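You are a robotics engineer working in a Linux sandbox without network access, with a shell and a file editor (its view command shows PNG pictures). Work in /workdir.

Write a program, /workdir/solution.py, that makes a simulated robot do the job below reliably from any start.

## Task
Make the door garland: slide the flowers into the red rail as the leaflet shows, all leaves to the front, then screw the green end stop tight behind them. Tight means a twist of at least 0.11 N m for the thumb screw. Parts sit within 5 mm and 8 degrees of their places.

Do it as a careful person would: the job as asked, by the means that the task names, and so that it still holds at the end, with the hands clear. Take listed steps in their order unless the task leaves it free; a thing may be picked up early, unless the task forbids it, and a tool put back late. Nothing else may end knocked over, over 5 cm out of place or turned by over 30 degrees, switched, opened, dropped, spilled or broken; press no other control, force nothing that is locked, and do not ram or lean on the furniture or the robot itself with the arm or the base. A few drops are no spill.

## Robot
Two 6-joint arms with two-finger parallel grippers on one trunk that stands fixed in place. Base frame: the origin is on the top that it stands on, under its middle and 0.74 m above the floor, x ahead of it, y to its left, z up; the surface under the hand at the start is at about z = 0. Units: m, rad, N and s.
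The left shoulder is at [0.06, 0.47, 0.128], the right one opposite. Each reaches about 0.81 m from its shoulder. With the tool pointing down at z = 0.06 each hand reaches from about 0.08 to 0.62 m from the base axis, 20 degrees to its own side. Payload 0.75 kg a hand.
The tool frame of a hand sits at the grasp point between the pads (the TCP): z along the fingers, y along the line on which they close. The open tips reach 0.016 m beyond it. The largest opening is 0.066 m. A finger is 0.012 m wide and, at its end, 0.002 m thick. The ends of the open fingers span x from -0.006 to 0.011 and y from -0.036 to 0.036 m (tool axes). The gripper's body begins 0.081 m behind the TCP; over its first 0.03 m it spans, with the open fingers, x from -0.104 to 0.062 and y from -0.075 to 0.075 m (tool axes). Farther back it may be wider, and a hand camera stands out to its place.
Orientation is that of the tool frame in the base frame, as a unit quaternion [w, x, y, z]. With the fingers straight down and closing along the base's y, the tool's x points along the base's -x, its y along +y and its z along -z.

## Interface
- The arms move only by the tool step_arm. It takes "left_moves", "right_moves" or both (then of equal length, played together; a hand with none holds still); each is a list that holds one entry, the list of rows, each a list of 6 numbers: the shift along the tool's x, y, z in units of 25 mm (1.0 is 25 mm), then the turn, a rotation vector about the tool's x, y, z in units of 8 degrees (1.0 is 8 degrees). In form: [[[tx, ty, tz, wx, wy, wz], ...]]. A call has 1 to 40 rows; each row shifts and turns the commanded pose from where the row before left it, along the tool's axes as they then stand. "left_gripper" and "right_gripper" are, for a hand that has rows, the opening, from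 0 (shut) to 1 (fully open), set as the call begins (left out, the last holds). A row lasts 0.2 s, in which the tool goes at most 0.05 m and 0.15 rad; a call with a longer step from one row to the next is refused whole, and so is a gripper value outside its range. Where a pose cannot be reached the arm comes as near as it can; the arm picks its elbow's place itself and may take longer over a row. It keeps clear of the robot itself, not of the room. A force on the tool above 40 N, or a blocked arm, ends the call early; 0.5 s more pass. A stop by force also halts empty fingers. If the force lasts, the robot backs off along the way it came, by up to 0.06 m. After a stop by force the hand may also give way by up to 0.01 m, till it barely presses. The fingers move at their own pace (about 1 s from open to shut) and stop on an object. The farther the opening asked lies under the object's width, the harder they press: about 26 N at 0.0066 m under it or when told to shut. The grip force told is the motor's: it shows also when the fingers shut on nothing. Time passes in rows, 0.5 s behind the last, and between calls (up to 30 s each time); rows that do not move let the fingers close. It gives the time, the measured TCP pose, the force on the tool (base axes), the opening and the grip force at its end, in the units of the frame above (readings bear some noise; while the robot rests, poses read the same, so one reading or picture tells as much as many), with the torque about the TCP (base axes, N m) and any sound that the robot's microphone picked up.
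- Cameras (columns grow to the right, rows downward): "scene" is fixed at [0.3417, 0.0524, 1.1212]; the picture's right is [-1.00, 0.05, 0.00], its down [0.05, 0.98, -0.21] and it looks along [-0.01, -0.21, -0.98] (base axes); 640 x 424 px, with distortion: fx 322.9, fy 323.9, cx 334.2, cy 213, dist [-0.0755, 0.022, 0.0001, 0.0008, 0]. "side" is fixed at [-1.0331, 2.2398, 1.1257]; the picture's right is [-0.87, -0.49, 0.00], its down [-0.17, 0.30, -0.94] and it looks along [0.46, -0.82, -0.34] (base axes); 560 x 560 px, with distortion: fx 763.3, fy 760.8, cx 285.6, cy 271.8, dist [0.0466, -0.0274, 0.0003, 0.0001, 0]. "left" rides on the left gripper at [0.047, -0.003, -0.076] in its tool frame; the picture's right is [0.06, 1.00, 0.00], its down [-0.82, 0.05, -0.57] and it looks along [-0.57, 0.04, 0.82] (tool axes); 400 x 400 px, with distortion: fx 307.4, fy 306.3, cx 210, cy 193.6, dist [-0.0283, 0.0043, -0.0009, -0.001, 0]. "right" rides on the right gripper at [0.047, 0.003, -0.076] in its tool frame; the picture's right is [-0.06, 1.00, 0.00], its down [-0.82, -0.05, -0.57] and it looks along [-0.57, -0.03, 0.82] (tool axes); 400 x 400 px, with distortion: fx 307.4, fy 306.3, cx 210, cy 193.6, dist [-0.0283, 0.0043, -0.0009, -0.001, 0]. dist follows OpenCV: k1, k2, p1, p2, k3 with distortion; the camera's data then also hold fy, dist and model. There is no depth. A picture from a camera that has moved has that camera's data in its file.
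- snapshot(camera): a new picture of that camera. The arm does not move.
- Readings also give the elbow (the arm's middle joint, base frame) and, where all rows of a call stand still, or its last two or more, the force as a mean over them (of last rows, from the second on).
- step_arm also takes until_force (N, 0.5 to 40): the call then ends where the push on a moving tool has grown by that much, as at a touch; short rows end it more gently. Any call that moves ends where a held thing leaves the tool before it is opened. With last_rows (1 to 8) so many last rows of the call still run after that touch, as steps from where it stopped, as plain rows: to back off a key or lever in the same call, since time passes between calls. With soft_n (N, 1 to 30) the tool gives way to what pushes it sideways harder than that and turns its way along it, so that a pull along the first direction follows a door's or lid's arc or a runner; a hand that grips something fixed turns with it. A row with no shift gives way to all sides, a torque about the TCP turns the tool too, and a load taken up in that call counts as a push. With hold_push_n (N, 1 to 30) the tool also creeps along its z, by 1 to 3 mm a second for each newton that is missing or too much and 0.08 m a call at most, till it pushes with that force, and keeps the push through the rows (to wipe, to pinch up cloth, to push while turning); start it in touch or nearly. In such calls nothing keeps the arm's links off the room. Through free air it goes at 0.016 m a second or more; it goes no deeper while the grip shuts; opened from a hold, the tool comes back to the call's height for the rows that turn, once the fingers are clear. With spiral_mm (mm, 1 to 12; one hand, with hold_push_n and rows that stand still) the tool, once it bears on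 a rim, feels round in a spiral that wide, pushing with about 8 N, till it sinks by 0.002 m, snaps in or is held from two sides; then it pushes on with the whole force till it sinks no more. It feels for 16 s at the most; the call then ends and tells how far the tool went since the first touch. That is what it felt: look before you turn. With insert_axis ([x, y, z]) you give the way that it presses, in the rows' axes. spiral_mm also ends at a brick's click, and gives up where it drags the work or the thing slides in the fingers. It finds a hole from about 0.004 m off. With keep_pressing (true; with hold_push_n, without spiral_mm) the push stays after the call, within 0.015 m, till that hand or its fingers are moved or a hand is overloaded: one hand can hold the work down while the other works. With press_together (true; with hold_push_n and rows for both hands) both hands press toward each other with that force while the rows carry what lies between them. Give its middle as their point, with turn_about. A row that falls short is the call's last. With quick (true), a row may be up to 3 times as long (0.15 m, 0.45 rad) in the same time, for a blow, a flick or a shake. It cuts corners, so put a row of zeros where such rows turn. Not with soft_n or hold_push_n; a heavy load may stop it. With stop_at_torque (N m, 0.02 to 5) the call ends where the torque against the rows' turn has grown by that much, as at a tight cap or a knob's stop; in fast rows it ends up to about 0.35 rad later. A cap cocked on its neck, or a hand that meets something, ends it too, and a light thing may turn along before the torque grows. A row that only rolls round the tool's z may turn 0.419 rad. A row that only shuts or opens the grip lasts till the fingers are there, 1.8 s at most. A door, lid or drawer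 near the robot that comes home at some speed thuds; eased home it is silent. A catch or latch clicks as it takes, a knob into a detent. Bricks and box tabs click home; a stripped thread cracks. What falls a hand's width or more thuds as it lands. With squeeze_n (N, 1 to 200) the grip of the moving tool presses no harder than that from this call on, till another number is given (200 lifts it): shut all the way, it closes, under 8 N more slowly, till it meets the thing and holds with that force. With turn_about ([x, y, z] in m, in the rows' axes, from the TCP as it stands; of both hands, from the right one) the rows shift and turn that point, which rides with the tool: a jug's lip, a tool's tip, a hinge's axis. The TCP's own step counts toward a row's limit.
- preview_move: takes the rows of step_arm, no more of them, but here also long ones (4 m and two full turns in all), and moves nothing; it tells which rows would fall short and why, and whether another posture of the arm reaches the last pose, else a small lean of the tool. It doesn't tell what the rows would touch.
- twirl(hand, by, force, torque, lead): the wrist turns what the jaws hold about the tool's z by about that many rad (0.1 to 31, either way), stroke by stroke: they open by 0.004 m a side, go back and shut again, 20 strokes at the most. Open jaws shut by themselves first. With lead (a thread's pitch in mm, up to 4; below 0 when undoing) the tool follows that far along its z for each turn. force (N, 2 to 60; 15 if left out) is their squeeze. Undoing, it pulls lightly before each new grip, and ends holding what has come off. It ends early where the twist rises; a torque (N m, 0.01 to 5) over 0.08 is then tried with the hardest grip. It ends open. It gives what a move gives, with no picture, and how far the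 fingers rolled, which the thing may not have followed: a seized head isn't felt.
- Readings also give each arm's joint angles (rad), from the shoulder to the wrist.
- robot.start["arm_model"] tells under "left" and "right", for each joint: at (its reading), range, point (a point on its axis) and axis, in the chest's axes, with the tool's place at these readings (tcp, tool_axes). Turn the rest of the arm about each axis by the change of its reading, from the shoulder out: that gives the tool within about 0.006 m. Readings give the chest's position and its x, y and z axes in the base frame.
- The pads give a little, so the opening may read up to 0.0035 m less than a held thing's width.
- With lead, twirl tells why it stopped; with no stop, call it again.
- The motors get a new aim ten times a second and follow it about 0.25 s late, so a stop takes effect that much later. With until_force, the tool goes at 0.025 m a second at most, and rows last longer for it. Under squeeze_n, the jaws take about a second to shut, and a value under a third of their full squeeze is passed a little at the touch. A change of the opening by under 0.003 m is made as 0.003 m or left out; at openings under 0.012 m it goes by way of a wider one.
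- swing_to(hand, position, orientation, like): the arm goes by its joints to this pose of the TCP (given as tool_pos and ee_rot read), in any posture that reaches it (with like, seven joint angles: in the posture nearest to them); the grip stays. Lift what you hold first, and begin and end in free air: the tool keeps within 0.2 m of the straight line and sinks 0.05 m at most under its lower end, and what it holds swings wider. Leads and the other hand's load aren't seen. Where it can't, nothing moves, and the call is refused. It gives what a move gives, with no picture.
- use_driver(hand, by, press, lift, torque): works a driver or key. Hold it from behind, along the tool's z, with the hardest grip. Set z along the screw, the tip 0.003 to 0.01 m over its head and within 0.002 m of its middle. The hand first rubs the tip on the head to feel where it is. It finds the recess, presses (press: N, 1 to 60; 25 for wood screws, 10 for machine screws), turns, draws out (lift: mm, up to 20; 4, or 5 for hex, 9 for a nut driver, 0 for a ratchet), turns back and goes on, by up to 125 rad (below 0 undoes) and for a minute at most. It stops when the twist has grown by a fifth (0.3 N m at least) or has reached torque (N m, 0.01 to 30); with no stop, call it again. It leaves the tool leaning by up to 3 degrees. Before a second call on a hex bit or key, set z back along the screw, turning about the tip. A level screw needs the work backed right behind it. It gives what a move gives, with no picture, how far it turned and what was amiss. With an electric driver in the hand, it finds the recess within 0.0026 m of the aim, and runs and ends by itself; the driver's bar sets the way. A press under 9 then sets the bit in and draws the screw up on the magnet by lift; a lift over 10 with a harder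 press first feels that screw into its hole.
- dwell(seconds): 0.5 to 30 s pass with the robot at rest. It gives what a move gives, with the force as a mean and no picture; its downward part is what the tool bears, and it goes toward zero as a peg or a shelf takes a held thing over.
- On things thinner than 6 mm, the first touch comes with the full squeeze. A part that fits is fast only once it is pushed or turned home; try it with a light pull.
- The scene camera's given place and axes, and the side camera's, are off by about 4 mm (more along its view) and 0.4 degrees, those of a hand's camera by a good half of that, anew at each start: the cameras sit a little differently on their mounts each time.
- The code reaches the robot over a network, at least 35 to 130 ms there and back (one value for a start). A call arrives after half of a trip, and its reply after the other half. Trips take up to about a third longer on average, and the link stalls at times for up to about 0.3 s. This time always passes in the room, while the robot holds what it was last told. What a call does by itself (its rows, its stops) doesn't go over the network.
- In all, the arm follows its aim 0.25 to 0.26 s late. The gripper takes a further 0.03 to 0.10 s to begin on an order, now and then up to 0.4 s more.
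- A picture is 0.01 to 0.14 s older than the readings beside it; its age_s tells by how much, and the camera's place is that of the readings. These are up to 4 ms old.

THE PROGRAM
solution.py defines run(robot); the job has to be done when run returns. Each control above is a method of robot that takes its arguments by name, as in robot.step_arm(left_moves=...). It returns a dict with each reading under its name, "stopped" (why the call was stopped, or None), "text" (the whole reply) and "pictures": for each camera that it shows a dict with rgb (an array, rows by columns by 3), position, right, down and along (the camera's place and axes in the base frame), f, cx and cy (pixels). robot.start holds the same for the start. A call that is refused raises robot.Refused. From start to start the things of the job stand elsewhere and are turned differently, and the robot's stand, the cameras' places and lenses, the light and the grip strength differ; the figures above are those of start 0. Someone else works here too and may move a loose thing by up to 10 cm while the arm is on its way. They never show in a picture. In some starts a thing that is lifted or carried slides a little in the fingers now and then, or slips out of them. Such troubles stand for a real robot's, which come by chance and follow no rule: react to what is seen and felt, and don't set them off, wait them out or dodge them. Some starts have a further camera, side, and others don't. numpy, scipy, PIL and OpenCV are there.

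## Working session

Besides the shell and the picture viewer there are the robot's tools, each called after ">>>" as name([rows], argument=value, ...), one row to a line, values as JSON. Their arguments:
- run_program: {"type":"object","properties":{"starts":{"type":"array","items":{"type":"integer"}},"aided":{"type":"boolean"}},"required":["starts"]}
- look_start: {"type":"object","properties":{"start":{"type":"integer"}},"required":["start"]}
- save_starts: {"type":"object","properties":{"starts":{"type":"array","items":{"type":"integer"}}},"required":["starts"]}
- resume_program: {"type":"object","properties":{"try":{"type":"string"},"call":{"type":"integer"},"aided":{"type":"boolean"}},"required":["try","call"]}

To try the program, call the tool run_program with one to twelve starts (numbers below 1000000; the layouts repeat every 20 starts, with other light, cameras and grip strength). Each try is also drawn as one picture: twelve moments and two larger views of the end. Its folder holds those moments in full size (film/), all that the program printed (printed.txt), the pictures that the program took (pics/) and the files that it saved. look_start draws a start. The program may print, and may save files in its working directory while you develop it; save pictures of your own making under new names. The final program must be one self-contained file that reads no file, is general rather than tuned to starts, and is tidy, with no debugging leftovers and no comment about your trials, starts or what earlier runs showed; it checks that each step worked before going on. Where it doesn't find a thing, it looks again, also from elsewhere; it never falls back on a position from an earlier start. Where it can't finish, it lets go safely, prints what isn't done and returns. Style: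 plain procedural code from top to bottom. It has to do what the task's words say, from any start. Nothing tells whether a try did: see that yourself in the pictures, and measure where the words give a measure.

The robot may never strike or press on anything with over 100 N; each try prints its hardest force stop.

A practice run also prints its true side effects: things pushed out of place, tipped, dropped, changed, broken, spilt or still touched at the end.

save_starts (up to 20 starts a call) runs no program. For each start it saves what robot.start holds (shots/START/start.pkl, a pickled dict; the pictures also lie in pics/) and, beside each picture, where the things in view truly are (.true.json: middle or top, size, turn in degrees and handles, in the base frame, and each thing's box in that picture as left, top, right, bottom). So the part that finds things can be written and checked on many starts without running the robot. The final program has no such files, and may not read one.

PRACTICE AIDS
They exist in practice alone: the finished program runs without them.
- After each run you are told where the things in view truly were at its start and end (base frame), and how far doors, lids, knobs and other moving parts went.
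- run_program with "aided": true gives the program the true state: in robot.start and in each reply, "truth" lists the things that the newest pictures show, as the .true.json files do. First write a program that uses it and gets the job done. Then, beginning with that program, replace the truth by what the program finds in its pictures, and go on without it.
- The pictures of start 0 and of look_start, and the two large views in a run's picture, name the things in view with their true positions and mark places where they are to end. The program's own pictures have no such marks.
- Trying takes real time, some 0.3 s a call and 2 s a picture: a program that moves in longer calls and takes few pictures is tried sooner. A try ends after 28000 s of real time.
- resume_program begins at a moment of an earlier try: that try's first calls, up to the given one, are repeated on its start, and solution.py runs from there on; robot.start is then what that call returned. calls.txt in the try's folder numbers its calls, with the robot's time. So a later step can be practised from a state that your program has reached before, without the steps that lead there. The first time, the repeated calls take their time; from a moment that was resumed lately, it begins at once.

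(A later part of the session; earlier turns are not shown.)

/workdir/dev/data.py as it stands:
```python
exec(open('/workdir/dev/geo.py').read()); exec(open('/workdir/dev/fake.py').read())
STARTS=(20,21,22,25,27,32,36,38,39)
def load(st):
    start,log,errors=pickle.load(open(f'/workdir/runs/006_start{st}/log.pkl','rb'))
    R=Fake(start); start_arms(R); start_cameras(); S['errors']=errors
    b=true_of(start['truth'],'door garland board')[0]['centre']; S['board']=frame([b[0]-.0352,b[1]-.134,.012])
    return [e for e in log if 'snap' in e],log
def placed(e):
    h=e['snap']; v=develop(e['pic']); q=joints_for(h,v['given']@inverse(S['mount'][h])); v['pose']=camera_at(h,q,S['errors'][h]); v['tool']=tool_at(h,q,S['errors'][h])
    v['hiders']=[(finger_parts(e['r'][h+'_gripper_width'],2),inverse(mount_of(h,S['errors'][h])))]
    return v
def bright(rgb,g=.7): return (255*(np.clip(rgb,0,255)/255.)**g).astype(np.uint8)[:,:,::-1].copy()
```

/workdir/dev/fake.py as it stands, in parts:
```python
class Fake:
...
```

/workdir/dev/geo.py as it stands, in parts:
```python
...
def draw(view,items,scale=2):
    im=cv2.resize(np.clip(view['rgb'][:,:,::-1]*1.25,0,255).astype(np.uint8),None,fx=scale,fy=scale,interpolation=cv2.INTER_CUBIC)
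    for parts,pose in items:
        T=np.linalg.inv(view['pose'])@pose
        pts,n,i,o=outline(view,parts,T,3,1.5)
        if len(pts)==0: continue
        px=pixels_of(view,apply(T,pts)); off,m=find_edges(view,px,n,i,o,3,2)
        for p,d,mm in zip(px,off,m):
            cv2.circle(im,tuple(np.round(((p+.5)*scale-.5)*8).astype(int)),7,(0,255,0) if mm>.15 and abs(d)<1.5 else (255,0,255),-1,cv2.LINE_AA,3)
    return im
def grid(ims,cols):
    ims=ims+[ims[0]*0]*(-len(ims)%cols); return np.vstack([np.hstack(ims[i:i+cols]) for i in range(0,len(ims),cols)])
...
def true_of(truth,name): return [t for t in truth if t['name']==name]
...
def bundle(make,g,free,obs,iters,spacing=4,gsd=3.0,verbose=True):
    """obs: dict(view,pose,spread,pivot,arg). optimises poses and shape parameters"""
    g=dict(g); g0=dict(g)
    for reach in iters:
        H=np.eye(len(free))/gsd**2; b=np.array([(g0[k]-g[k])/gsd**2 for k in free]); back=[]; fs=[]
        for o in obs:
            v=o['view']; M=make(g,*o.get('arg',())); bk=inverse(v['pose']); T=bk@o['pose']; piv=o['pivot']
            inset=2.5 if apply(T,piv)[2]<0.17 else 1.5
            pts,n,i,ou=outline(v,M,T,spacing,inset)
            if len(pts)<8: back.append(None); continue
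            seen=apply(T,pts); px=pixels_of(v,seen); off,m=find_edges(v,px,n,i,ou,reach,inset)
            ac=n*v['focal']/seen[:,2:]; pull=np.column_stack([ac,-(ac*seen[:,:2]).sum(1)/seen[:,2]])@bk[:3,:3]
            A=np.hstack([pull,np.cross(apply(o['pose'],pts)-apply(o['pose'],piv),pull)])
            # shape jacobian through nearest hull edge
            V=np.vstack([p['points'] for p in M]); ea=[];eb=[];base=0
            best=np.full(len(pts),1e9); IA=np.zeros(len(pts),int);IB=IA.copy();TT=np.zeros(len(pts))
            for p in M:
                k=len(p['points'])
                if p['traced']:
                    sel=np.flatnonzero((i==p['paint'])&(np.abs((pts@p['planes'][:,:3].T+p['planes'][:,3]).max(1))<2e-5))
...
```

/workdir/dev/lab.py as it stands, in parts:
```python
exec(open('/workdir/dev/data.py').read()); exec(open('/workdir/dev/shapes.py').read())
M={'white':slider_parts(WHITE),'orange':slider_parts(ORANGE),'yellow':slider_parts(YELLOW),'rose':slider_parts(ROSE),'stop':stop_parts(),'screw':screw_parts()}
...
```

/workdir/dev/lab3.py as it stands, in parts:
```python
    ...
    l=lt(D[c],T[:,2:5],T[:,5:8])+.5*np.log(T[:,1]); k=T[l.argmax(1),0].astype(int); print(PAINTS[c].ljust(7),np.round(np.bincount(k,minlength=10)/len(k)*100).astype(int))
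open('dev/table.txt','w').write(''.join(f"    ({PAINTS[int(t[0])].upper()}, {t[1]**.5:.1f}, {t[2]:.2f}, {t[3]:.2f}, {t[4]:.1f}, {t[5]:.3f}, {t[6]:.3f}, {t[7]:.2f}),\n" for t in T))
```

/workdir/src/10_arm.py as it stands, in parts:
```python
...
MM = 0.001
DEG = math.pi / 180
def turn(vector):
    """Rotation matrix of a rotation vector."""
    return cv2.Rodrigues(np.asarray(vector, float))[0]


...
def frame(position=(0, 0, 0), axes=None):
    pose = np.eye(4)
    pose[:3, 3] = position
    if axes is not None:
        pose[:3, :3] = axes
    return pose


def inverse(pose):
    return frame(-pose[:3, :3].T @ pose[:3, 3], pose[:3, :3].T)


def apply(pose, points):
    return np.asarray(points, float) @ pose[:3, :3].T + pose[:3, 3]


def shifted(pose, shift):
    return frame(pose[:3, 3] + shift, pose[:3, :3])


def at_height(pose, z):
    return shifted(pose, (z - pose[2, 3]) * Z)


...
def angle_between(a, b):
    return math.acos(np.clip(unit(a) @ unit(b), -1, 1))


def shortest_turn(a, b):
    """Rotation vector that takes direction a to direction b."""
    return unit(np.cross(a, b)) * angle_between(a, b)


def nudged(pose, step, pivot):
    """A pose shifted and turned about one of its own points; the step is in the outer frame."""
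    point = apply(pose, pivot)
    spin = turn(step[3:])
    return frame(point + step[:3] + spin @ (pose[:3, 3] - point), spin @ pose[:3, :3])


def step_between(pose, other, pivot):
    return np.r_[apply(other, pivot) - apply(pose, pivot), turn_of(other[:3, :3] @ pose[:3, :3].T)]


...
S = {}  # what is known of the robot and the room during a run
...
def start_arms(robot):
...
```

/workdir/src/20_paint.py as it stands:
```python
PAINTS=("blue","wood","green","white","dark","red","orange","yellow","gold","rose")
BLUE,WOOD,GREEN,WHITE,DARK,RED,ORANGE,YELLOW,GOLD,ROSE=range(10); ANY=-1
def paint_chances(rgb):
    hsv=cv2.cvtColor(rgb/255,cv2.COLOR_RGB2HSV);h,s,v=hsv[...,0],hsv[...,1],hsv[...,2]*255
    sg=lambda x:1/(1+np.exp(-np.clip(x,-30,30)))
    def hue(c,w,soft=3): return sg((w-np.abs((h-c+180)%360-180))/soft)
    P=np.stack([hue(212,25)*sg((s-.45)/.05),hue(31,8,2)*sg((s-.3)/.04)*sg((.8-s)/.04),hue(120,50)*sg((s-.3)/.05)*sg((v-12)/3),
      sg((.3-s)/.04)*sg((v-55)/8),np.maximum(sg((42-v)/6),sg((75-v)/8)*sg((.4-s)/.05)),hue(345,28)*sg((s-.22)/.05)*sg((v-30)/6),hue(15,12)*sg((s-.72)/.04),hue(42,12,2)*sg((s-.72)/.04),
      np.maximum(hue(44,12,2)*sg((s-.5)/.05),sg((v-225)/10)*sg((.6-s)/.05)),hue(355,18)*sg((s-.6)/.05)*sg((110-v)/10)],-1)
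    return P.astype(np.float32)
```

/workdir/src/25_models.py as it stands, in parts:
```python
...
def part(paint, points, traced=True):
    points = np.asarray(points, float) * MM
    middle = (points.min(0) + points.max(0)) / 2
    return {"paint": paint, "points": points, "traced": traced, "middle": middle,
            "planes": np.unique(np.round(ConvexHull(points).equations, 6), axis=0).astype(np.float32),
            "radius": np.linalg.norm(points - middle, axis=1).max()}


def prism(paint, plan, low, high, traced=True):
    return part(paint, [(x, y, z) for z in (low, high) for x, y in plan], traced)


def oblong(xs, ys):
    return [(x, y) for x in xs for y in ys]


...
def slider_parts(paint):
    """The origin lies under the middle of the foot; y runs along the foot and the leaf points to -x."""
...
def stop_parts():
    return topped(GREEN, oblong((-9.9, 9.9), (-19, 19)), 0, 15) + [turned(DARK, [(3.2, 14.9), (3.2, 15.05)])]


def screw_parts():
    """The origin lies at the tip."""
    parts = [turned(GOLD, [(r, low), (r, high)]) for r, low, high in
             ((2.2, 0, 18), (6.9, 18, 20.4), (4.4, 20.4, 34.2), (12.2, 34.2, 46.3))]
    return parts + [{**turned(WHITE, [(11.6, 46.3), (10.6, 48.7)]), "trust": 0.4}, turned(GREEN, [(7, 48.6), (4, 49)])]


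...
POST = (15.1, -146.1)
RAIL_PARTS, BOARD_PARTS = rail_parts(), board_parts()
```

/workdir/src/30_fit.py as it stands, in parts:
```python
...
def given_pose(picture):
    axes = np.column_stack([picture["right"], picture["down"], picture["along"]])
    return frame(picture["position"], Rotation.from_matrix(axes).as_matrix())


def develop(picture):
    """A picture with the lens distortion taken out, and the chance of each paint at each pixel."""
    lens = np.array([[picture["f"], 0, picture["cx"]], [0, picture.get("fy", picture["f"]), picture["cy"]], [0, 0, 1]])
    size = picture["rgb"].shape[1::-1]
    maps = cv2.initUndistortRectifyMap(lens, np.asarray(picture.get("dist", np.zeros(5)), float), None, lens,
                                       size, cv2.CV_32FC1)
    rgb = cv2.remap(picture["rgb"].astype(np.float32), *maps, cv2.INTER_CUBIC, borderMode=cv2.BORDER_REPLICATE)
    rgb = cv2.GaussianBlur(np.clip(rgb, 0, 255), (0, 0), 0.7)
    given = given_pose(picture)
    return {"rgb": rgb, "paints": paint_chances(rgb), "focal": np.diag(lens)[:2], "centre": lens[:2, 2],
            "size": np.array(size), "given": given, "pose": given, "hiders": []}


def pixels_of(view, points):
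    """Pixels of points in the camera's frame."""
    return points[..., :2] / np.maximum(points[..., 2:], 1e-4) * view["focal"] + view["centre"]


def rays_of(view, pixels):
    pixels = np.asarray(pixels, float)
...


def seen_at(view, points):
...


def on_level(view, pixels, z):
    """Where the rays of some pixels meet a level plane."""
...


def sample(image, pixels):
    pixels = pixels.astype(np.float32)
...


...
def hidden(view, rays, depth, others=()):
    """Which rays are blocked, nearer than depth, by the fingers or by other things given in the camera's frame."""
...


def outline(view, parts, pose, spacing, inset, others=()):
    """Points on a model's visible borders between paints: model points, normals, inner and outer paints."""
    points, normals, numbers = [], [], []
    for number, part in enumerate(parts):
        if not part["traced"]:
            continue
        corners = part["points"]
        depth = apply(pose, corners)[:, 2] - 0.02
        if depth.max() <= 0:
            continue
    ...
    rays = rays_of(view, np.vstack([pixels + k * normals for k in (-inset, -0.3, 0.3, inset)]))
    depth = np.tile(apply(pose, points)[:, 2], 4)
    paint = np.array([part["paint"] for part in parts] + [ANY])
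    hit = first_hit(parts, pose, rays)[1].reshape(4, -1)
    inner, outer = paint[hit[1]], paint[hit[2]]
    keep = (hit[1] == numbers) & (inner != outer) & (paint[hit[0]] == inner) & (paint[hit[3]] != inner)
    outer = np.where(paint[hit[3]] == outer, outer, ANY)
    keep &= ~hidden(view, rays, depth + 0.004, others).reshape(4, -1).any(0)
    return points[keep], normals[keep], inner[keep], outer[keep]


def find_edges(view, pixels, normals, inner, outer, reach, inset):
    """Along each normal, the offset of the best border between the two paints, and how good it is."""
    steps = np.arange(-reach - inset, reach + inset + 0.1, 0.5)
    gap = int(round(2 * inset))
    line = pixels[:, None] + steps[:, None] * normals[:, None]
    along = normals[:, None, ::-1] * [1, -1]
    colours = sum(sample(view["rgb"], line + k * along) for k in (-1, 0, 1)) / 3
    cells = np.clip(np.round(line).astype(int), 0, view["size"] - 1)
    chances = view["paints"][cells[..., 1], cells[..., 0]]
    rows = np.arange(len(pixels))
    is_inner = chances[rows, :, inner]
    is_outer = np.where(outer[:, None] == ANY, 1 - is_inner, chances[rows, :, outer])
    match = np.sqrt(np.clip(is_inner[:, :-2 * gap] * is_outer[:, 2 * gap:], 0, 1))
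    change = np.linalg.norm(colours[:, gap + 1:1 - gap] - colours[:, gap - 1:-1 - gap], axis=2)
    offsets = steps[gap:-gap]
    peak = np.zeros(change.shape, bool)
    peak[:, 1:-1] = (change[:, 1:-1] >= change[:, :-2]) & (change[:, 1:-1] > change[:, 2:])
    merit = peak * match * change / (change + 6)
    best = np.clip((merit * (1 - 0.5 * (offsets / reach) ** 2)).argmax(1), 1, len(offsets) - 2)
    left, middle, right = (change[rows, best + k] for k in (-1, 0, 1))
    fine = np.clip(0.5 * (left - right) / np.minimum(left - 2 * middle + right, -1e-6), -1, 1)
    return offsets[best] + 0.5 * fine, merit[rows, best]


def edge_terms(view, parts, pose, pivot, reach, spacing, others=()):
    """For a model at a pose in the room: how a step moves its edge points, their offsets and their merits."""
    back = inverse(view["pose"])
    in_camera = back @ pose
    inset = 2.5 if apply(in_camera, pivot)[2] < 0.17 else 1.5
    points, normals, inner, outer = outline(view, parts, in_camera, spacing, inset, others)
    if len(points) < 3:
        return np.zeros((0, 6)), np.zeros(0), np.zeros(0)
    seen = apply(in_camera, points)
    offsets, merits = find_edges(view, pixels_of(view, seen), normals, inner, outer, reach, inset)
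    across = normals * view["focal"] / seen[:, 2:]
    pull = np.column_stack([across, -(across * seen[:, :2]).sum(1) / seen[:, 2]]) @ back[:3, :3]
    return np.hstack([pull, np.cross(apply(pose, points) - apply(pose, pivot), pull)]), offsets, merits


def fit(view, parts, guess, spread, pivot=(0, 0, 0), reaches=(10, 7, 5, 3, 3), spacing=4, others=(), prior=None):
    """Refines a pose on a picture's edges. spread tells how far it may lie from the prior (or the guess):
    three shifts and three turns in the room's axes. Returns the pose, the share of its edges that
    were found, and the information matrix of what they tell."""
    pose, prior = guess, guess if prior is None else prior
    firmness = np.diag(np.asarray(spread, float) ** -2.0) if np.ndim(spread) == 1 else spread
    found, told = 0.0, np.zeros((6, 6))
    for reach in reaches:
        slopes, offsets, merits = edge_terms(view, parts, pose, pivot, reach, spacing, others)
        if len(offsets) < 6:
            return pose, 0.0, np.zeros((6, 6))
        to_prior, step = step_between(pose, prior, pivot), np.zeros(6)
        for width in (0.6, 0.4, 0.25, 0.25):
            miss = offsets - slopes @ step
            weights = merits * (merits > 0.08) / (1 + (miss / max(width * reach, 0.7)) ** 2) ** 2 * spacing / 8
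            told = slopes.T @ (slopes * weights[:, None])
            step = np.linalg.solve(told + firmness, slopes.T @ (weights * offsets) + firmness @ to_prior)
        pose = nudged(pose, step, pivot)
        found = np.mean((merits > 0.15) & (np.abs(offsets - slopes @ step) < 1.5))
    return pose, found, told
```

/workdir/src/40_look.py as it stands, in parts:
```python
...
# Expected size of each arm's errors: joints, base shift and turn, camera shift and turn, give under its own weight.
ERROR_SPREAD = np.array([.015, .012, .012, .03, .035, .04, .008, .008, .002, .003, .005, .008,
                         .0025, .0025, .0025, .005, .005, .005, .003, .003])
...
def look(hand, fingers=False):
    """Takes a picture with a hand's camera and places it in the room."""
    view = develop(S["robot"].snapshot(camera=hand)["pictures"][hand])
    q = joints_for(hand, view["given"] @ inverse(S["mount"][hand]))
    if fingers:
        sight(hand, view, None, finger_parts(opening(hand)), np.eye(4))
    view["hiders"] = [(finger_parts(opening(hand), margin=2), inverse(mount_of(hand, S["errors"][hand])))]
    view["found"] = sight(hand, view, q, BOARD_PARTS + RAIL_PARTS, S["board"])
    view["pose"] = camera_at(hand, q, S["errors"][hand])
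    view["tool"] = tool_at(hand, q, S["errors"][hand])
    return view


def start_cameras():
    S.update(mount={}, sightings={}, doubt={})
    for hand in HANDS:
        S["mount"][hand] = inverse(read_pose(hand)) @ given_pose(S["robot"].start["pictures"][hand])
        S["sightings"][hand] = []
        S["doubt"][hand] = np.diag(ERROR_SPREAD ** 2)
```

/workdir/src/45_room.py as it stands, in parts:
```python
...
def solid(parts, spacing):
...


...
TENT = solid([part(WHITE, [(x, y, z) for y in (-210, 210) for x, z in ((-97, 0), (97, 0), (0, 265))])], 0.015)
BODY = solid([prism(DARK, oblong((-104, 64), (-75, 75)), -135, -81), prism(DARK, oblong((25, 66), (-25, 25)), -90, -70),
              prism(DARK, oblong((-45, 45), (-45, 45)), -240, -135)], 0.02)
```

```bash
cd /workdir && python - <<'EOF'
table=open('dev/table.txt').read()
open('src/20_paint.py','w').write('''# ---------------------------------------------------------------- colours

BLUE, WOOD, GREEN, WHITE, DARK, RED, ORANGE, YELLOW, GOLD, ROSE = range(10)
ANY = -1

# How each paint looks: weight, then the middle and the spread of (warmth, greenness, log brightness).
SHADES = [
'''+table+''']
WOOD_COLOUR = np.array([1.0, 0.72, 0.43])


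def shade_of(rgb):
    red, green, blue = cv2.split(rgb)
    total = red + green + blue + 12
    return (red - blue) / total, (2 * green - red - blue) / total, np.log(total)


def white_balance(camera, rgb):
    """Gains that take a camera's colour cast out, judged by the table's wood in its pictures so far."""
    warmth, greenness, brightness = shade_of(rgb)
    wood = rgb[(np.abs(warmth - 0.26) < 0.11) & (np.abs(greenness) < 0.06) & (brightness > 4.8)]
    seen = S["wood"].setdefault(camera, [])
    if len(wood) > 6000:
        seen.append(np.median(wood / wood[:, :1], axis=0))
    gains = WOOD_COLOUR / np.median(seen, axis=0) if seen else np.ones(3)
    return np.clip(gains / gains.mean(), 0.8, 1.2).astype(np.float32)


def paint_chances(rgb):
    """For each pixel and paint, how well the colour suits it: 1 for the likeliest paint."""
    shade = shade_of(rgb)
    chances = np.zeros((10,) + rgb.shape[:2], np.float32)
    for paint, weight, *numbers in SHADES:
        off = 1 + sum(((values - middle) / spread) ** 2 for values, middle, spread in zip(shade, numbers, numbers[3:])) / 7
        chances[paint] = np.maximum(chances[paint], (weight / math.prod(numbers[3:])) ** 0.6 / (off * off * off))
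    return chances / chances.max(0)


''')
f=open('src/30_fit.py').read()
f=f.replace('def develop(picture):','def develop(camera, picture):')
f=f.replace('''    given = given_pose(picture)
''','''    rgb *= white_balance(camera, rgb)
    given = given_pose(picture)
''')
f=f.replace('''    chances = view["paints"][cells[..., 1], cells[..., 0]]
    rows = np.arange(len(pixels))
    is_inner = chances[rows, :, inner]
    is_outer = np.where(outer[:, None] == ANY, 1 - is_inner, chances[rows, :, outer])
''','''    rows = np.arange(len(pixels))
    is_inner = view["paints"][inner[:, None], cells[..., 1], cells[..., 0]]
    is_outer = np.where(outer[:, None] == ANY, 1 - is_inner, view["paints"][outer[:, None], cells[..., 1], cells[..., 0]])
''')
f=f.replace('''model points, normals, inner and outer paints."""''','''model points, normals, parts and outer paints."""''')
f=f.replace("return points[keep], normals[keep], inner[keep], outer[keep]","return points[keep], normals[keep], numbers[keep], outer[keep]")
a=f.index('def edge_terms')
f=f[:a]+'''def edge_terms(view, parts, pose, pivot, reach, spacing, others):
    """For a model at a pose in the room, one row for each point of its outline: how far each of the six
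    ways to move shifts the point, where the edge was found, how clearly, and how far the shape is trusted."""
    back = inverse(view["pose"])
    in_camera = back @ pose
    inset = 2.5 if np.linalg.norm(apply(in_camera, parts[0]["middle"])) < 0.17 else 1.5
    others = [(other, back @ place) for other, place in others]
    points, normals, numbers, outer = outline(view, parts, in_camera, spacing, inset, others)
    if len(points) < 3:
        return np.zeros((0, 9))
    inner, trust = np.array([(piece["paint"], piece.get("trust", 1.0)) for piece in parts])[numbers].T
    seen = apply(in_camera, points)
    offsets, merits = find_edges(view, pixels_of(view, seen), normals, inner.astype(int), outer, reach, inset)
    across = normals * view["focal"] / seen[:, 2:]
    pull = np.column_stack([across, -(across * seen[:, :2]).sum(1) / seen[:, 2]]) @ back[:3, :3]
    return np.column_stack([pull, np.cross(apply(pose, points) - apply(pose, pivot), pull), offsets, merits, trust])


def fit(views, parts, guess, spread, pivot=(0, 0, 0), reaches=(10, 7, 5, 3, 3), spacing=4, others=(), prior=None):
    """Refines a pose on the edges in some pictures. spread tells how far it may lie from the prior (or the guess):
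    three shifts and three turns in the room's axes, or their information matrix. Returns the pose, the share
    of its edges that were found, and the information matrix of what they tell."""
    pose, prior = guess, guess if prior is None else prior
    firmness = np.diag(np.asarray(spread, float) ** -2.0) if np.ndim(spread) == 1 else spread
    found, told = 0.0, np.zeros((6, 6))
    for reach in reaches:
        terms = np.vstack([edge_terms(view, parts, pose, pivot, reach, spacing, others) for view in views])
        if len(terms) < 6:
            return pose, 0.0, np.zeros((6, 6))
        slopes, (offsets, merits, trust) = terms[:, :6], terms[:, 6:].T
        to_prior, step = step_between(pose, prior, pivot), np.zeros(6)
        for width in (0.6, 0.4, 0.25, 0.25):
            miss = (offsets - slopes @ step) / np.maximum(width * reach, 0.8 / trust)
            weights = trust ** 2 * merits * (merits > 0.08) / (1 + miss ** 2) ** 2 * spacing / 8
            told = slopes.T @ (slopes * weights[:, None])
            step = np.linalg.solve(told + firmness, slopes.T @ (weights * offsets) + firmness @ to_prior)
        pose = nudged(pose, step, pivot)
        found = np.average((merits > 0.15) & (np.abs(offsets - slopes @ step) < 1.5 / trust), weights=trust)
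    return pose, found, told


def drawn(view, parts, pose, step=1):
    """A model's paints in a window of a picture (ANY where it is not), and that window as two slices.
    The parts are drawn in the order of their height in the model, those nearest to the camera last."""
    in_camera = inverse(view["pose"]) @ pose
    eye = inverse(in_camera)[2, 3]
    shapes = []
    for piece in sorted(parts, key=lambda piece: -abs(eye - piece["middle"][2])):
        seen = apply(in_camera, piece["points"])
        if seen[:, 2].min() > 0.01:
            shapes.append((piece["paint"], cv2.convexHull(pixels_of(view, seen).astype(np.float32))[:, 0]))
    corners = np.vstack([shape for _, shape in shapes] or [np.zeros((1, 2))])
    low, high = (np.clip(bound, 0, view["size"]).astype(int) for bound in (corners.min(0), corners.max(0) + 2))
    paints = np.full(-((low - high) // step)[::-1], ANY, np.int8)
    for paint, shape in shapes if paints.size else []:
        cv2.fillConvexPoly(paints, np.round((shape - low) * 16 / step).astype(np.int32), int(paint), shift=4)
    return paints, (slice(low[1], high[1], step), slice(low[0], high[0], step))


def overlap(views, parts, pose):
    """How much of a model's area has the right colour, less how much has a wrong one, and all the area
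    that could be judged. Both are in square millimetres, summed over the pictures."""
    gain = area = 0.0
    for view in views:
        scale = np.linalg.norm(pose[:3, 3] - view["pose"][:3, 3]) / view["focal"][0] / MM
        step = max(1, int(1.2 / scale))
        paints, window = drawn(view, parts, pose, step)
        judged = (paints != ANY) & view["free"][window]
        chances = view["paints"][(slice(None),) + window][(paints[judged], *np.nonzero(judged))]
        gain += (2 * chances.sum() - len(chances)) * (scale * step) ** 2
        area += len(chances) * (scale * step) ** 2
    return gain, area


def search(views, parts, guesses, spread, pivot, rounds, settle=lambda pose: pose, keep=6):
    """Improves on the best of some poses by trying others near them, in ever smaller steps."""
    chance = np.random.default_rng(0)
    best = sorted(((overlap(views, parts, pose)[0], pose) for pose in guesses), key=lambda entry: -entry[0])[:keep]
    for turn_number in range(rounds):
        for place, (gain, pose) in enumerate(best):
            for _ in range(10):
                trial = settle(nudged(pose, chance.normal(size=6) * spread * 0.8 ** turn_number, pivot))
                trial_gain = overlap(views, parts, trial)[0]
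                if trial_gain > gain:
                    gain, pose = trial_gain, trial
            best[place] = gain, pose
        best = sorted(best, key=lambda entry: -entry[0])[:max(1, len(best) - 1)]
    return best[0][1]


'''
open('src/30_fit.py','w').write(f)
s=open('src/40_look.py').read()
s=s.replace('fit(view, parts','fit([view], parts').replace('develop(S["robot"]','develop(hand, S["robot"]').replace("S.update(mount={}, sightings={}, doubt={})","S.update(mount={}, sightings={}, doubt={}, wood={})")
open('src/40_look.py','w').write(s)
s=open('dev/data.py').read(); open('dev/data.py','w').write(s.replace("develop(e['pic'])","develop(h,e['pic'])"))
s=open('dev/geo.py').read()
s=s.replace("""        pts,n,i,o=outline(view,parts,T,3,1.5)
        if len(pts)==0: continue
""","""        pts,n,i,o=outline(view,parts,T,3,1.5)
        if len(pts)==0: continue
        i=np.array([p['paint'] for p in parts])[i]
""").replace("""            if len(pts)<8: back.append(None); continue
""","""            if len(pts)<8: back.append(None); continue
            i=np.array([p['paint'] for p in M])[i]
""")
open('dev/geo.py','w').write(s)
EOF
cat > src/50_find.py <<'EOF'
# ---------------------------------------------------------------- finding the board, the leaflet and the loose things

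BOARD_TOP = 0.012
APRON = prism(WOOD, oblong((-112, 0), (-235, 235)), -1, 0, traced=False)


def find_board(view):
    """The rail's frame from the fixed camera, or None."""
    blue = cv2.morphologyEx((view["paints"][BLUE] > 0.9).astype(np.uint8), cv2.MORPH_OPEN, np.ones((3, 3)))
    points = on_level(view, np.argwhere(blue)[:, ::-1], BOARD_TOP)[:, :2]
    points = points[(np.abs(points - [0.35, 0.0]) < [0.3, 0.5]).all(1)]
    if len(points) < 2000:
        return None
    middle, sides, angle = cv2.minAreaRect(points.astype(np.float32))
    fits = []
    for half_turns in (0, 1):
        yaw = (angle + 90 * (sides[0] > sides[1]) + 180 * half_turns) * DEG
        guess = frame([*middle, BOARD_TOP], turn(yaw * Z)) @ frame(-BOARD_PARTS[0]["middle"] * [1, 1, 0])
        fits.append(fit([view], BOARD_PARTS[:2], guess, [0.02, 0.02, 1e-5, 1e-5, 1e-5, 0.05], reaches=(6, 4, 3))[:2])
    view["free"] = np.ones(blue.shape, bool)
    pose, found = max(fits, key=lambda entry: overlap([view], RAIL_PARTS, entry[0])[0])
    return pose if found > 0.5 else None


def find_leaflet(view):
    guesses = [frame([x, y, 0]) for x in np.arange(0.5, 0.72, 0.015) for y in np.arange(-0.2, 0.2, 0.015)]
    pose = search([view], [APRON, *TENT["parts"]], guesses, np.array([0.008, 0.008, 0, 0, 0, 0.05]), np.zeros(3), 8)
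    return fit([view], TENT["parts"], pose, [0.01, 0.01, 1e-5, 1e-5, 1e-5, 0.05], reaches=(4, 3, 2))[0]


def ground(points):
    """The height of what lies under some points: table, board or rail."""
    x, y, _ = apply(inverse(S["board"]), points).T / MM
    on_board = (x > -94.8) & (x < 165.2) & (y > -196) & (y < 464)
    on_rail = (np.abs(x) < 15) & (y > -21) & (y < 369)
    return BOARD_TOP * on_board + on_rail * np.where((y < 25) & (np.abs(x) < 12), 0.006, 0.012)


def set_down(kind, pose):
    points = apply(pose, KINDS[kind]["wire"])
    return shifted(pose, (ground(points) - points[:, 2]).max() * Z)


def mask_out(view, parts, pose):
    paints, window = drawn(view, [{**piece, "paint": 0} for piece in parts], pose)
    view["free"][window] &= paints == ANY


def free_pixels(view, known):
    """Marks the pixels that are not taken up by the fingers, the leaflet or things already known."""
    across, down_ = np.meshgrid(np.arange(0.5, view["size"][0], 2), np.arange(0.5, view["size"][1], 2))
    rays = rays_of(view, np.column_stack([across.ravel(), down_.ravel()]))
    blocked = hidden(view, rays, np.inf, [(WIDE_TENT, inverse(view["pose"]) @ S["leaflet"])]).reshape(across.shape)
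    view["free"] = ~blocked.repeat(2, 0).repeat(2, 1)
    for thing in known:
        mask_out(view, KINDS[thing["kind"]]["parts"], thing["pose"])


def share_map(views, paint, points, radius):
    """How much of a paint the pictures show around each point, and how many of them show the point at all."""
    total, count = np.zeros(points.shape[:-1]), np.zeros(points.shape[:-1])
    for view in views:
        seen = apply(inverse(view["pose"]), points)
        pixels = pixels_of(view, seen)
        inside = ((pixels > 0) & (pixels < view["size"] - 1)).all(-1) & (seen[..., 2] > 0.03)
        weight = inside * sample(view["free"].astype(np.float32), pixels) / (0.1 + (seen ** 2).sum(-1))
        total += weight * sample(view["paints"][paint] ** 2, pixels)
        count += weight
    total, count = (cv2.GaussianBlur(values, (0, 0), radius) for values in (total, count))
    return total / (count + 1.0), count


def spots_of(views, kind, middle, half):
    """Places within a rectangle where a kind's main colour shows, the clearest first."""
    xs, ys = (np.arange(m - h, m + h, 0.003) for m, h in zip(middle, half))
    points = np.stack([*np.meshgrid(xs, ys), np.zeros((len(ys), len(xs)))], -1)
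    points[..., 2] = ground(points.reshape(-1, 3)).reshape(points.shape[:2]) + 0.016
    share = share_map(views, kind, points, 2.2)[0]
    if kind == GOLD:
        share[points[..., 2] > 0.03] = 0
    peaks = np.argwhere((share == cv2.dilate(share, np.ones((11, 11)))) & (share > 0.15))
    return [points[row, column] for row, column in sorted(peaks, key=lambda peak: -share[tuple(peak)])]


def best_views(views, spot, count=3):
    def worth(view):
        pixels = seen_at(view, spot + 0.02 * np.array([X, -X, Y, -Y, 0 * X, 2 * X, -2 * X, 2 * Y, -2 * Y]))
        pixels = pixels[((pixels > 0) & (pixels < view["size"] - 1)).all(1)].astype(int)
        return view["free"][pixels[:, 1], pixels[:, 0]].sum() ** 2 / np.linalg.norm(spot - view["pose"][:3, 3])
    return [view for view in sorted(views, key=worth, reverse=True)[:count] if worth(view) > 20]


def match(views, kind, pose):
    """How well a pose explains the pictures, from -1 to 1, and the area that it explains."""
    gain, area = overlap(views, KINDS[kind]["parts"], pose)
    return gain / (area + 60), gain


def sharpen(views, kind, pose, others=(), reaches=(6, 4, 3, 3)):
    """Fits a thing's edges. One that stands nearly upright on a flat is taken to stand just so."""
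    parts, middle = KINDS[kind]["parts"], KINDS[kind]["middle"]
    pose, found, _ = fit(views, parts, pose, [0.004, 0.004, 0.002, 0.1, 0.1, 0.1], middle, reaches, 3, others)
    if angle_between(pose[:3, 2], Z) < 8 * DEG and kind != GOLD:
        upright = frame(pose[:3, 3], turn(shortest_turn(pose[:3, 2], Z)) @ pose[:3, :3])
        heights = ground(apply(upright, parts[0]["points"] * 0.8))
        if np.ptp(heights) < 1e-4 and abs(heights[0] - pose[2, 3]) < 0.004:
            upright, as_found, _ = fit(views, parts, at_height(upright, heights[0]), [0.002, 0.002, 0.0002, 0.002, 0.002, 0.1],
                                       np.zeros(3), (4, 3, 3), 3, others)
            if as_found > found - 0.1:
                return upright, as_found
    return pose, found


def pose_at(views, kind, spot):
    """The pose of a thing of this kind that best explains the pictures near a spot."""
    parts, middle = KINDS[kind]["parts"], KINDS[kind]["middle"]

    def resting(axes):
        return set_down(kind, frame(spot - axes @ middle, axes))

    def best_of(guesses, spread, rounds, keep):
        pose = search(views, parts, guesses, np.array(spread), middle, rounds, lambda pose: set_down(kind, pose), keep)
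        pose, found = sharpen(views, kind, pose)
        return match(views, kind, pose)[1], found, pose

    yaws = [turn(yaw * Z) for yaw in np.arange(0, 360, 15) * DEG]
    if kind == GOLD:
        in_post = S["board"] @ frame(np.array([*POST, 4.3]) * MM)
        tries = [best_of([resting(yaw @ turn(90 * DEG * X)) for yaw in yaws], [0.003, 0.003, 0, 0, 0, 0.15], 6, 3),
                 (match(views, kind, in_post)[1], 1.0, in_post)]
    else:
        tries = [best_of([resting(yaw) for yaw in yaws], [0.003, 0.003, 0, 0, 0, 0.12], 5, 2)]
    _, found, pose = max(tries, key=lambda entry: entry[0])
    if found < 0.75 or match(views, kind, pose)[0] < 0.8:
        ways = (0,) if kind == GOLD else (0, 90) if kind in (WHITE, GREEN) else (0, 90, 180, 270)
        tipped = [resting(yaw @ turn(tilt * DEG * X) @ turn(way * DEG * Z))
                  for yaw in yaws for tilt in (22, 75, 105, 140, 175) for way in ways]
        tries.append(best_of(tipped, [0.003, 0.003, 0, 0.15, 0.15, 0.15], 9, 8))
    return max(tries, key=lambda entry: entry[0])[2]


def find_things(views, wanted, known, middle=(0.37, -0.06), half=(0.29, 0.46)):
    """Looks for things of the wanted kinds (a list, with repeats) that are not yet known."""
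    for view in views:
        free_pixels(view, known)
    things = []
    for kind in KINDS:
        tried = []
        while wanted.count(kind) > sum(thing["kind"] == kind for thing in things) and len(tried) < wanted.count(kind) + 4:
            spots = [spot for spot in spots_of(views, kind, middle, half)
                     if all(np.linalg.norm(spot - other) > 0.02 for other in tried)]
            if not spots:
                break
            tried.append(spots[0])
            near = best_views(views, spots[0])
            if not near:
                continue
            pose = pose_at(near, kind, spots[0])
            quality, gain = match(near, kind, pose)
            print_debug(kind, spots[0], quality, gain / len(near), pose)
            if quality > 0.55 and gain > 200:
                things.append({"kind": kind, "pose": pose})
                for view in views:
                    mask_out(view, KINDS[kind]["parts"], pose)
    return things


EOF
python - <<'EOF'
s=open('/workdir/src/45_room.py').read()
s=s.replace('''BODY = solid(''','''WIDE_TENT = [part(WHITE, [(x, y, z) for y in (-217, 217) for x, z in ((-104, 0), (104, 0), (0, 280))])]
KINDS = {kind: {**solid(parts, 0.006), "name": name, "middle": np.array([0, 0, middle * MM])} for kind, name, parts, middle in (
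    (ORANGE, "orange marigold", slider_parts(ORANGE), 22), (YELLOW, "yellow marigold", slider_parts(YELLOW), 22),
    (ROSE, "rose", slider_parts(ROSE), 23), (GOLD, "thumb screw", screw_parts(), 35),
    (GREEN, "end stop", stop_parts(), 10), (WHITE, "jasmine", slider_parts(WHITE), 15))}
BODY = solid(''')
open('/workdir/src/45_room.py','w').write(s)
EOF
cat > dev/f1.py <<'EOF'
exec(open('/workdir/dev/data.py').read())
import time
ims=[]
for st in range(20):
    start=pickle.load(open(f'shots/{st}/start.pkl','rb')); start_arms(Fake(start)); start_cameras()
    t=time.time(); v=develop('scene',start['pictures']['scene']); B=find_board(v); Lf=find_leaflet(v); t=time.time()-t
    T=json.load(open(f'shots/{st}/pics/000_scene.true.json'))['things']; b=true_of(T,'door garland board')[0]['centre']; lf=true_of(T,'door garland leaflet')
    Bt=frame([b[0]-.0352,b[1]-.134,.012]); e=step_between(Bt,B,[0,.134,0])
    el=step_between(inverse(Bt)@frame([*lf[0]['centre'][:2],0],turn((lf[0]['yaw']+90)*DEG*Z)),inverse(B)@Lf,[0,0,0]) if lf else np.zeros(6)
    print(st,round(t,1),np.round(e[[0,1,5]]*[1000,1000,57.3],1),np.round(el[[0,1,5]]*[1000,1000,57.3],1))
    if st in(0,3,9,17): ims.append(draw(v,[(BOARD_PARTS[:2],B),(TENT['parts'],Lf)],2)[200:800,300:800])
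cv2.imwrite('v/m.png',grid(ims,4))
EOF
python dev/f1.py
```

```text
0 0.2 [ 2.1 -7.7  0.2] [175.6  32.2  -0.3]
1 0.2 [ 3.9  0.9 -0.2] [-0.9 -1.5 -0. ]
2 0.2 [-16.9   3.9   0.3] [ 1.1 -0.3  0.3]
3 0.2 [ 5.2 14.2  0.3] [0. 0. 0.]
4 0.2 [2.6 7.5 0.1] [177.  -38.4   0.2]
5 0.2 [-3.   0.4 -0.3] [ 1.2  2.5 -0.2]
6 0.3 [5.9 0.1 0.2] [195.6 -69.9 -16. ]
7 0.2 [-8.7  4.2 -0.2] [233.2  63.4  -3. ]
8 0.3 [-2.3 -3.8 -0.1] [193.4 116.5 -10.5]
9 0.2 [5.4 2.8 0.1] [-0.2  1.1  0.3]
10 0.2 [ 5.4 14.2 -0.3] [161.5  19.7  26.7]
11 0.2 [16.1 14.7  0.3] [187.   -1.4 -22.5]
12 0.2 [ 9.6 10.7  0.1] [199.5 -21.2   6.1]
13 0.3 [-10.7   4.9  -0.1] [226.3  84.4  14.5]
14 0.2 [-11.4   6.4   0.2] [226.5  28.7  -0. ]
15 0.2 [0.1 2.7 0.1] [ 0.8  2.2 -0.1]
16 0.2 [ 1.4  6.  -0.1] [58.6 -4.8  0.1]
17 0.2 [3.2 5.7 0. ] [247.8 217.8   0.7]
18 0.2 [ 5.   1.  -0.2] [187.5  44.1   6.1]
19 0.2 [-12.    9.9   0.2] [216.7 -16.5   9.4]
```

```bash
cd /workdir && python - <<'EOF'
s=open('src/50_find.py').read()
s=s.replace('''APRON = prism(WOOD, oblong((-112, 0), (-235, 235)), -1, 0, traced=False)
''','''LEAFLET_FOOT = [part(WHITE, [(x + dx, y, z) for y in (-210, 210) for x, z in ((-97, 0), (-61, 100)) for dx in (0, 1)]),
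                prism(WOOD, oblong((-110, 0), (-290, 290)), -1, 0, traced=False)]
''').replace("[APRON, *TENT[\"parts\"]]","LEAFLET_FOOT")
open('src/50_find.py','w').write(s)
s=open('src/40_look.py').read()
s=s.replace(".008, .008, .002, .003, .005, .008,",".011, .011, .002, .003, .005, .008,")
open('src/40_look.py','w').write(s)
EOF
python dev/f1.py
```

```text
0 0.1 [ 2.1 -7.7  0.2] [37.6  1.7  0. ]
1 0.2 [ 3.9  0.9 -0.2] [145.1  31.9  -0.4]
2 0.2 [-16.9   3.9   0.3] [ 1.1 -0.4  0.3]
3 0.2 [ 5.2 14.2  0.3] [0. 0. 0.]
4 0.2 [2.6 7.5 0.1] [ 2.1  0.3 -0.1]
5 0.2 [-3.   0.4 -0.3] [29.   1.2 -0.1]
6 0.2 [5.9 0.1 0.2] [ 2.6 -1.1 -0.5]
7 0.2 [-8.7  4.2 -0.2] [51.6  1.7 -0.8]
8 0.2 [-2.3 -3.8 -0.1] [53.2  6.  -0.4]
9 0.2 [5.4 2.8 0.1] [27.1 -1.4  0.4]
10 0.2 [ 5.4 14.2 -0.3] [ 2.5  0.4 -0.3]
11 0.2 [16.1 14.7  0.3] [56.4 -0.1 -0. ]
12 0.2 [ 9.6 10.7  0.1] [56.8 -5.3  0.3]
13 0.2 [-10.7   4.9  -0.1] [54.4 -0.1 -0.6]
14 0.2 [-11.4   6.4   0.2] [48.8 -7.5 -0.7]
15 0.2 [0.1 2.7 0.1] [-22.8 314.7 -15.4]
16 0.1 [ 1.4  6.  -0.1] [56.2 10.4  0.5]
17 0.1 [3.2 5.7 0. ] [ 4.4 -0.8 -0.2]
18 0.2 [ 5.   1.  -0.2] [59.4  4.1 -0.2]
19 0.2 [-12.    9.9   0.2] [51.3 10.5 -0.4]
```

View /workdir/v/m.png

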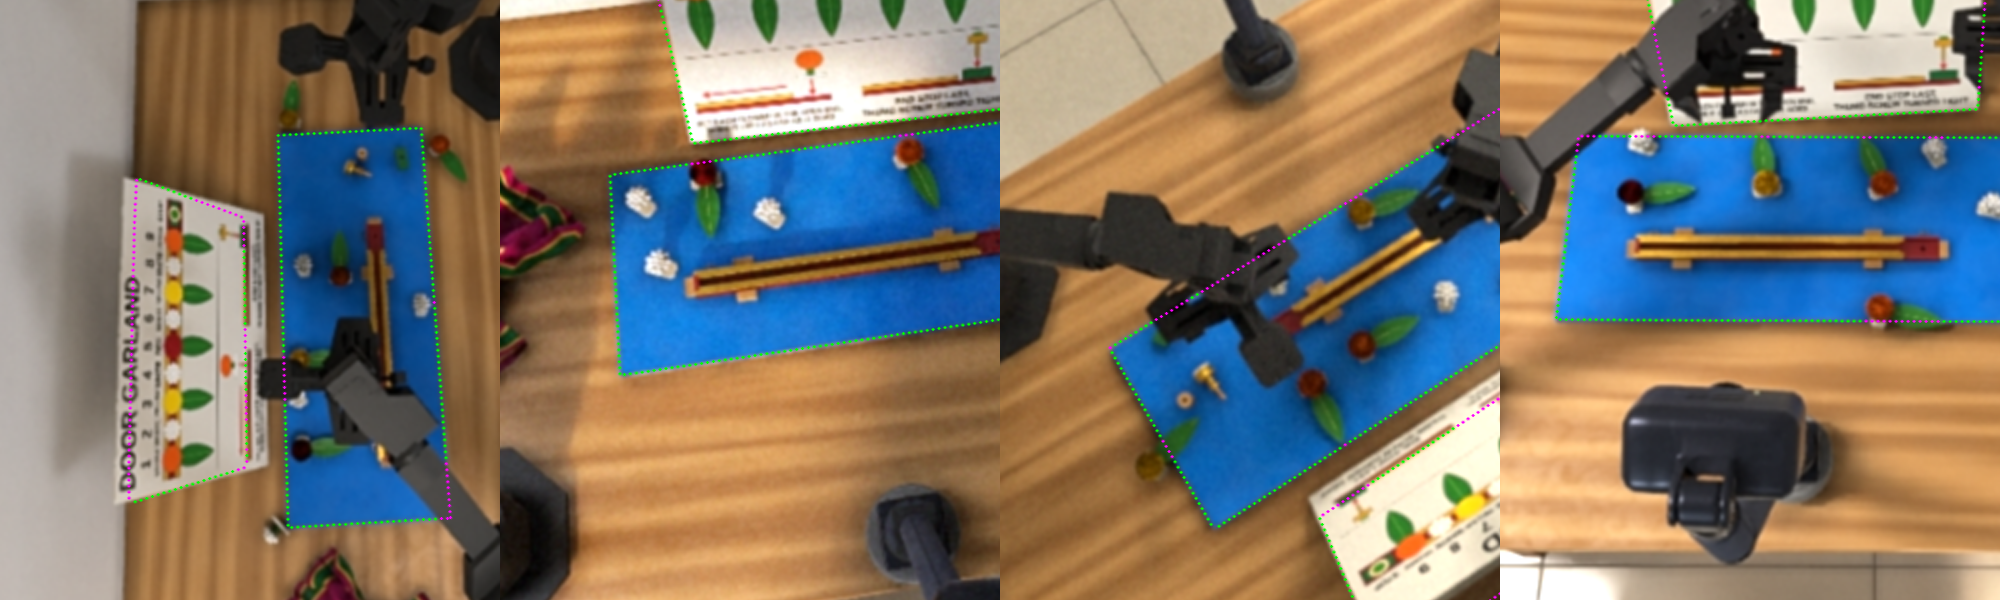

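```bash
cd /workdir && python - <<'EOF'
s=open('src/50_find.py').read()
a=s.index('LEAFLET_FOOT = '); b=s.index('def find_board')
s=s[:a].rstrip()+'\n\n\n'+s[b:]
a=s.index('def find_leaflet'); b=s.index('def ground')
s=s[:a]+'''def find_leaflet(view):
    """The leaflet's frame from the fixed camera: a sheet of paper with no paper before or beside its foot."""
    paper = cv2.morphologyEx((view["paints"][WHITE] > 0.5).astype(np.float32), cv2.MORPH_CLOSE, np.ones((7, 7)))
    plain = {**view, "paints": np.stack([paper if paint == WHITE else 1 - paper for paint in range(10)])}
    foot = [part(WHITE, [(x + dx, y, z) for y in (-210, 210) for x, z in ((-97, 0), (-68, 80)) for dx in (0, 1)]),
            prism(WOOD, oblong((-140, -30), (-260, 260)), -1, 0)]
    guesses = [frame([x, y, 0]) for x in np.arange(0.5, 0.7, 0.015) for y in np.arange(-0.2, 0.2, 0.015)]
    pose = search([plain], foot, guesses, np.array([0.008, 0.008, 0, 0, 0, 0.05]), np.zeros(3), 8)
    return fit([view], TENT["parts"], pose, [0.01, 0.01, 1e-5, 1e-5, 1e-5, 0.05], reaches=(4, 3, 2))[0]


'''+s[b:]
open('src/50_find.py','w').write(s)
s=open('dev/f1.py').read()
s=s.replace("    print(st,round(t,1),np.round(e[[0,1,5]]*[1000,1000,57.3],1),","    print(st,np.round(start['pictures']['scene']['position'],2),np.round(start['pictures'].get('side',{'position':[0]})['position'],2),")
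s=s.replace("    if st in(0,3,9,17): ims.append(draw(v,[(BOARD_PARTS[:2],B),(TENT['parts'],Lf)],2)[200:800,300:800])","    ims.append(cv2.resize(cv2.copyMakeBorder(bright(v['rgb']),0,max(0,480-v['size'][1]),0,max(0,640-v['size'][0]),0),(384,288),interpolation=cv2.INTER_AREA))").replace("grid(ims,4)","grid(ims,5)")
open('dev/f1.py','w').write(s)
EOF
python dev/f1.py
```

```text
0 [0.34 0.05 1.12] [-1.03  2.24  1.13] [ 1.9 -2.  -0.2]
1 [0.57 0.13 1.01] [-0.43  1.82  0.86] [-125.6  236.1    2.1]
2 [ 0.49 -0.07  1.06] [-0.14  1.06  0.5 ] [ -99.8 -164.2   19.7]
3 [-0.08  0.07  1.09] [-0.21  1.59  0.64] [0. 0. 0.]
4 [ 0.35 -0.11  1.09] [0.15 0.87 0.39] [ 2.1  0.4 -0.1]
5 [ 0.52 -0.17  1.03] [-0.6   1.75  0.8 ] [-136.  -175.7   12.6]
6 [0.16 0.05 1.09] [-0.98  1.59  0.82] [ 2.6 -1.1 -0.5]
7 [-0.06  0.3   1.34] [0.13 0.82 0.37] [-11.8   5.4  -5.1]
8 [0.1  0.05 1.08] [0.6  0.73 0.53] [ 3.6 -0.5 -0.4]
9 [ 0.54 -0.16  1.38] [-0.4   1.35  0.61] [-117.1 -105.3    3.2]
10 [ 0.19 -0.43  1.44] [0.11 0.82 0.33] [ 2.5  0.4 -0.3]
11 [-0.1   0.29  1.38] [-0.4   0.58  0.38] [ 5.5 -0.5 -0. ]
12 [-0.07 -0.25  1.41] [-0.24  0.6   0.52] [  6.4 -41.    0.2]
13 [0.09 0.13 1.01] [0.19 0.78 0.37] [ 3.5 -1.7 -0.5]
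14 [-0.05  0.34  1.36] [0.1  0.82 0.33] [-21.7   4.2  -8.1]
15 [ 0.61 -0.27  1.39] [-0.6   1.82  0.82] [-146.9 -166.9   -7.2]
16 [-0.02 -0.09  1.1 ] [-0.2   1.15  0.46] [ 3.5  0.3 -0.2]
17 [-0.25 -0.09  1.32] [-0.43  0.47  0.33] [-2.3  3.7  3.2]
18 [-0.16  0.03  1.36] [0.58 0.71 0.52] [10.5 -1.2 -2.7]
19 [-0.11 -0.22  1.39] [-0.51  0.91  0.56] [-25.1  40.3  -0.9]
```

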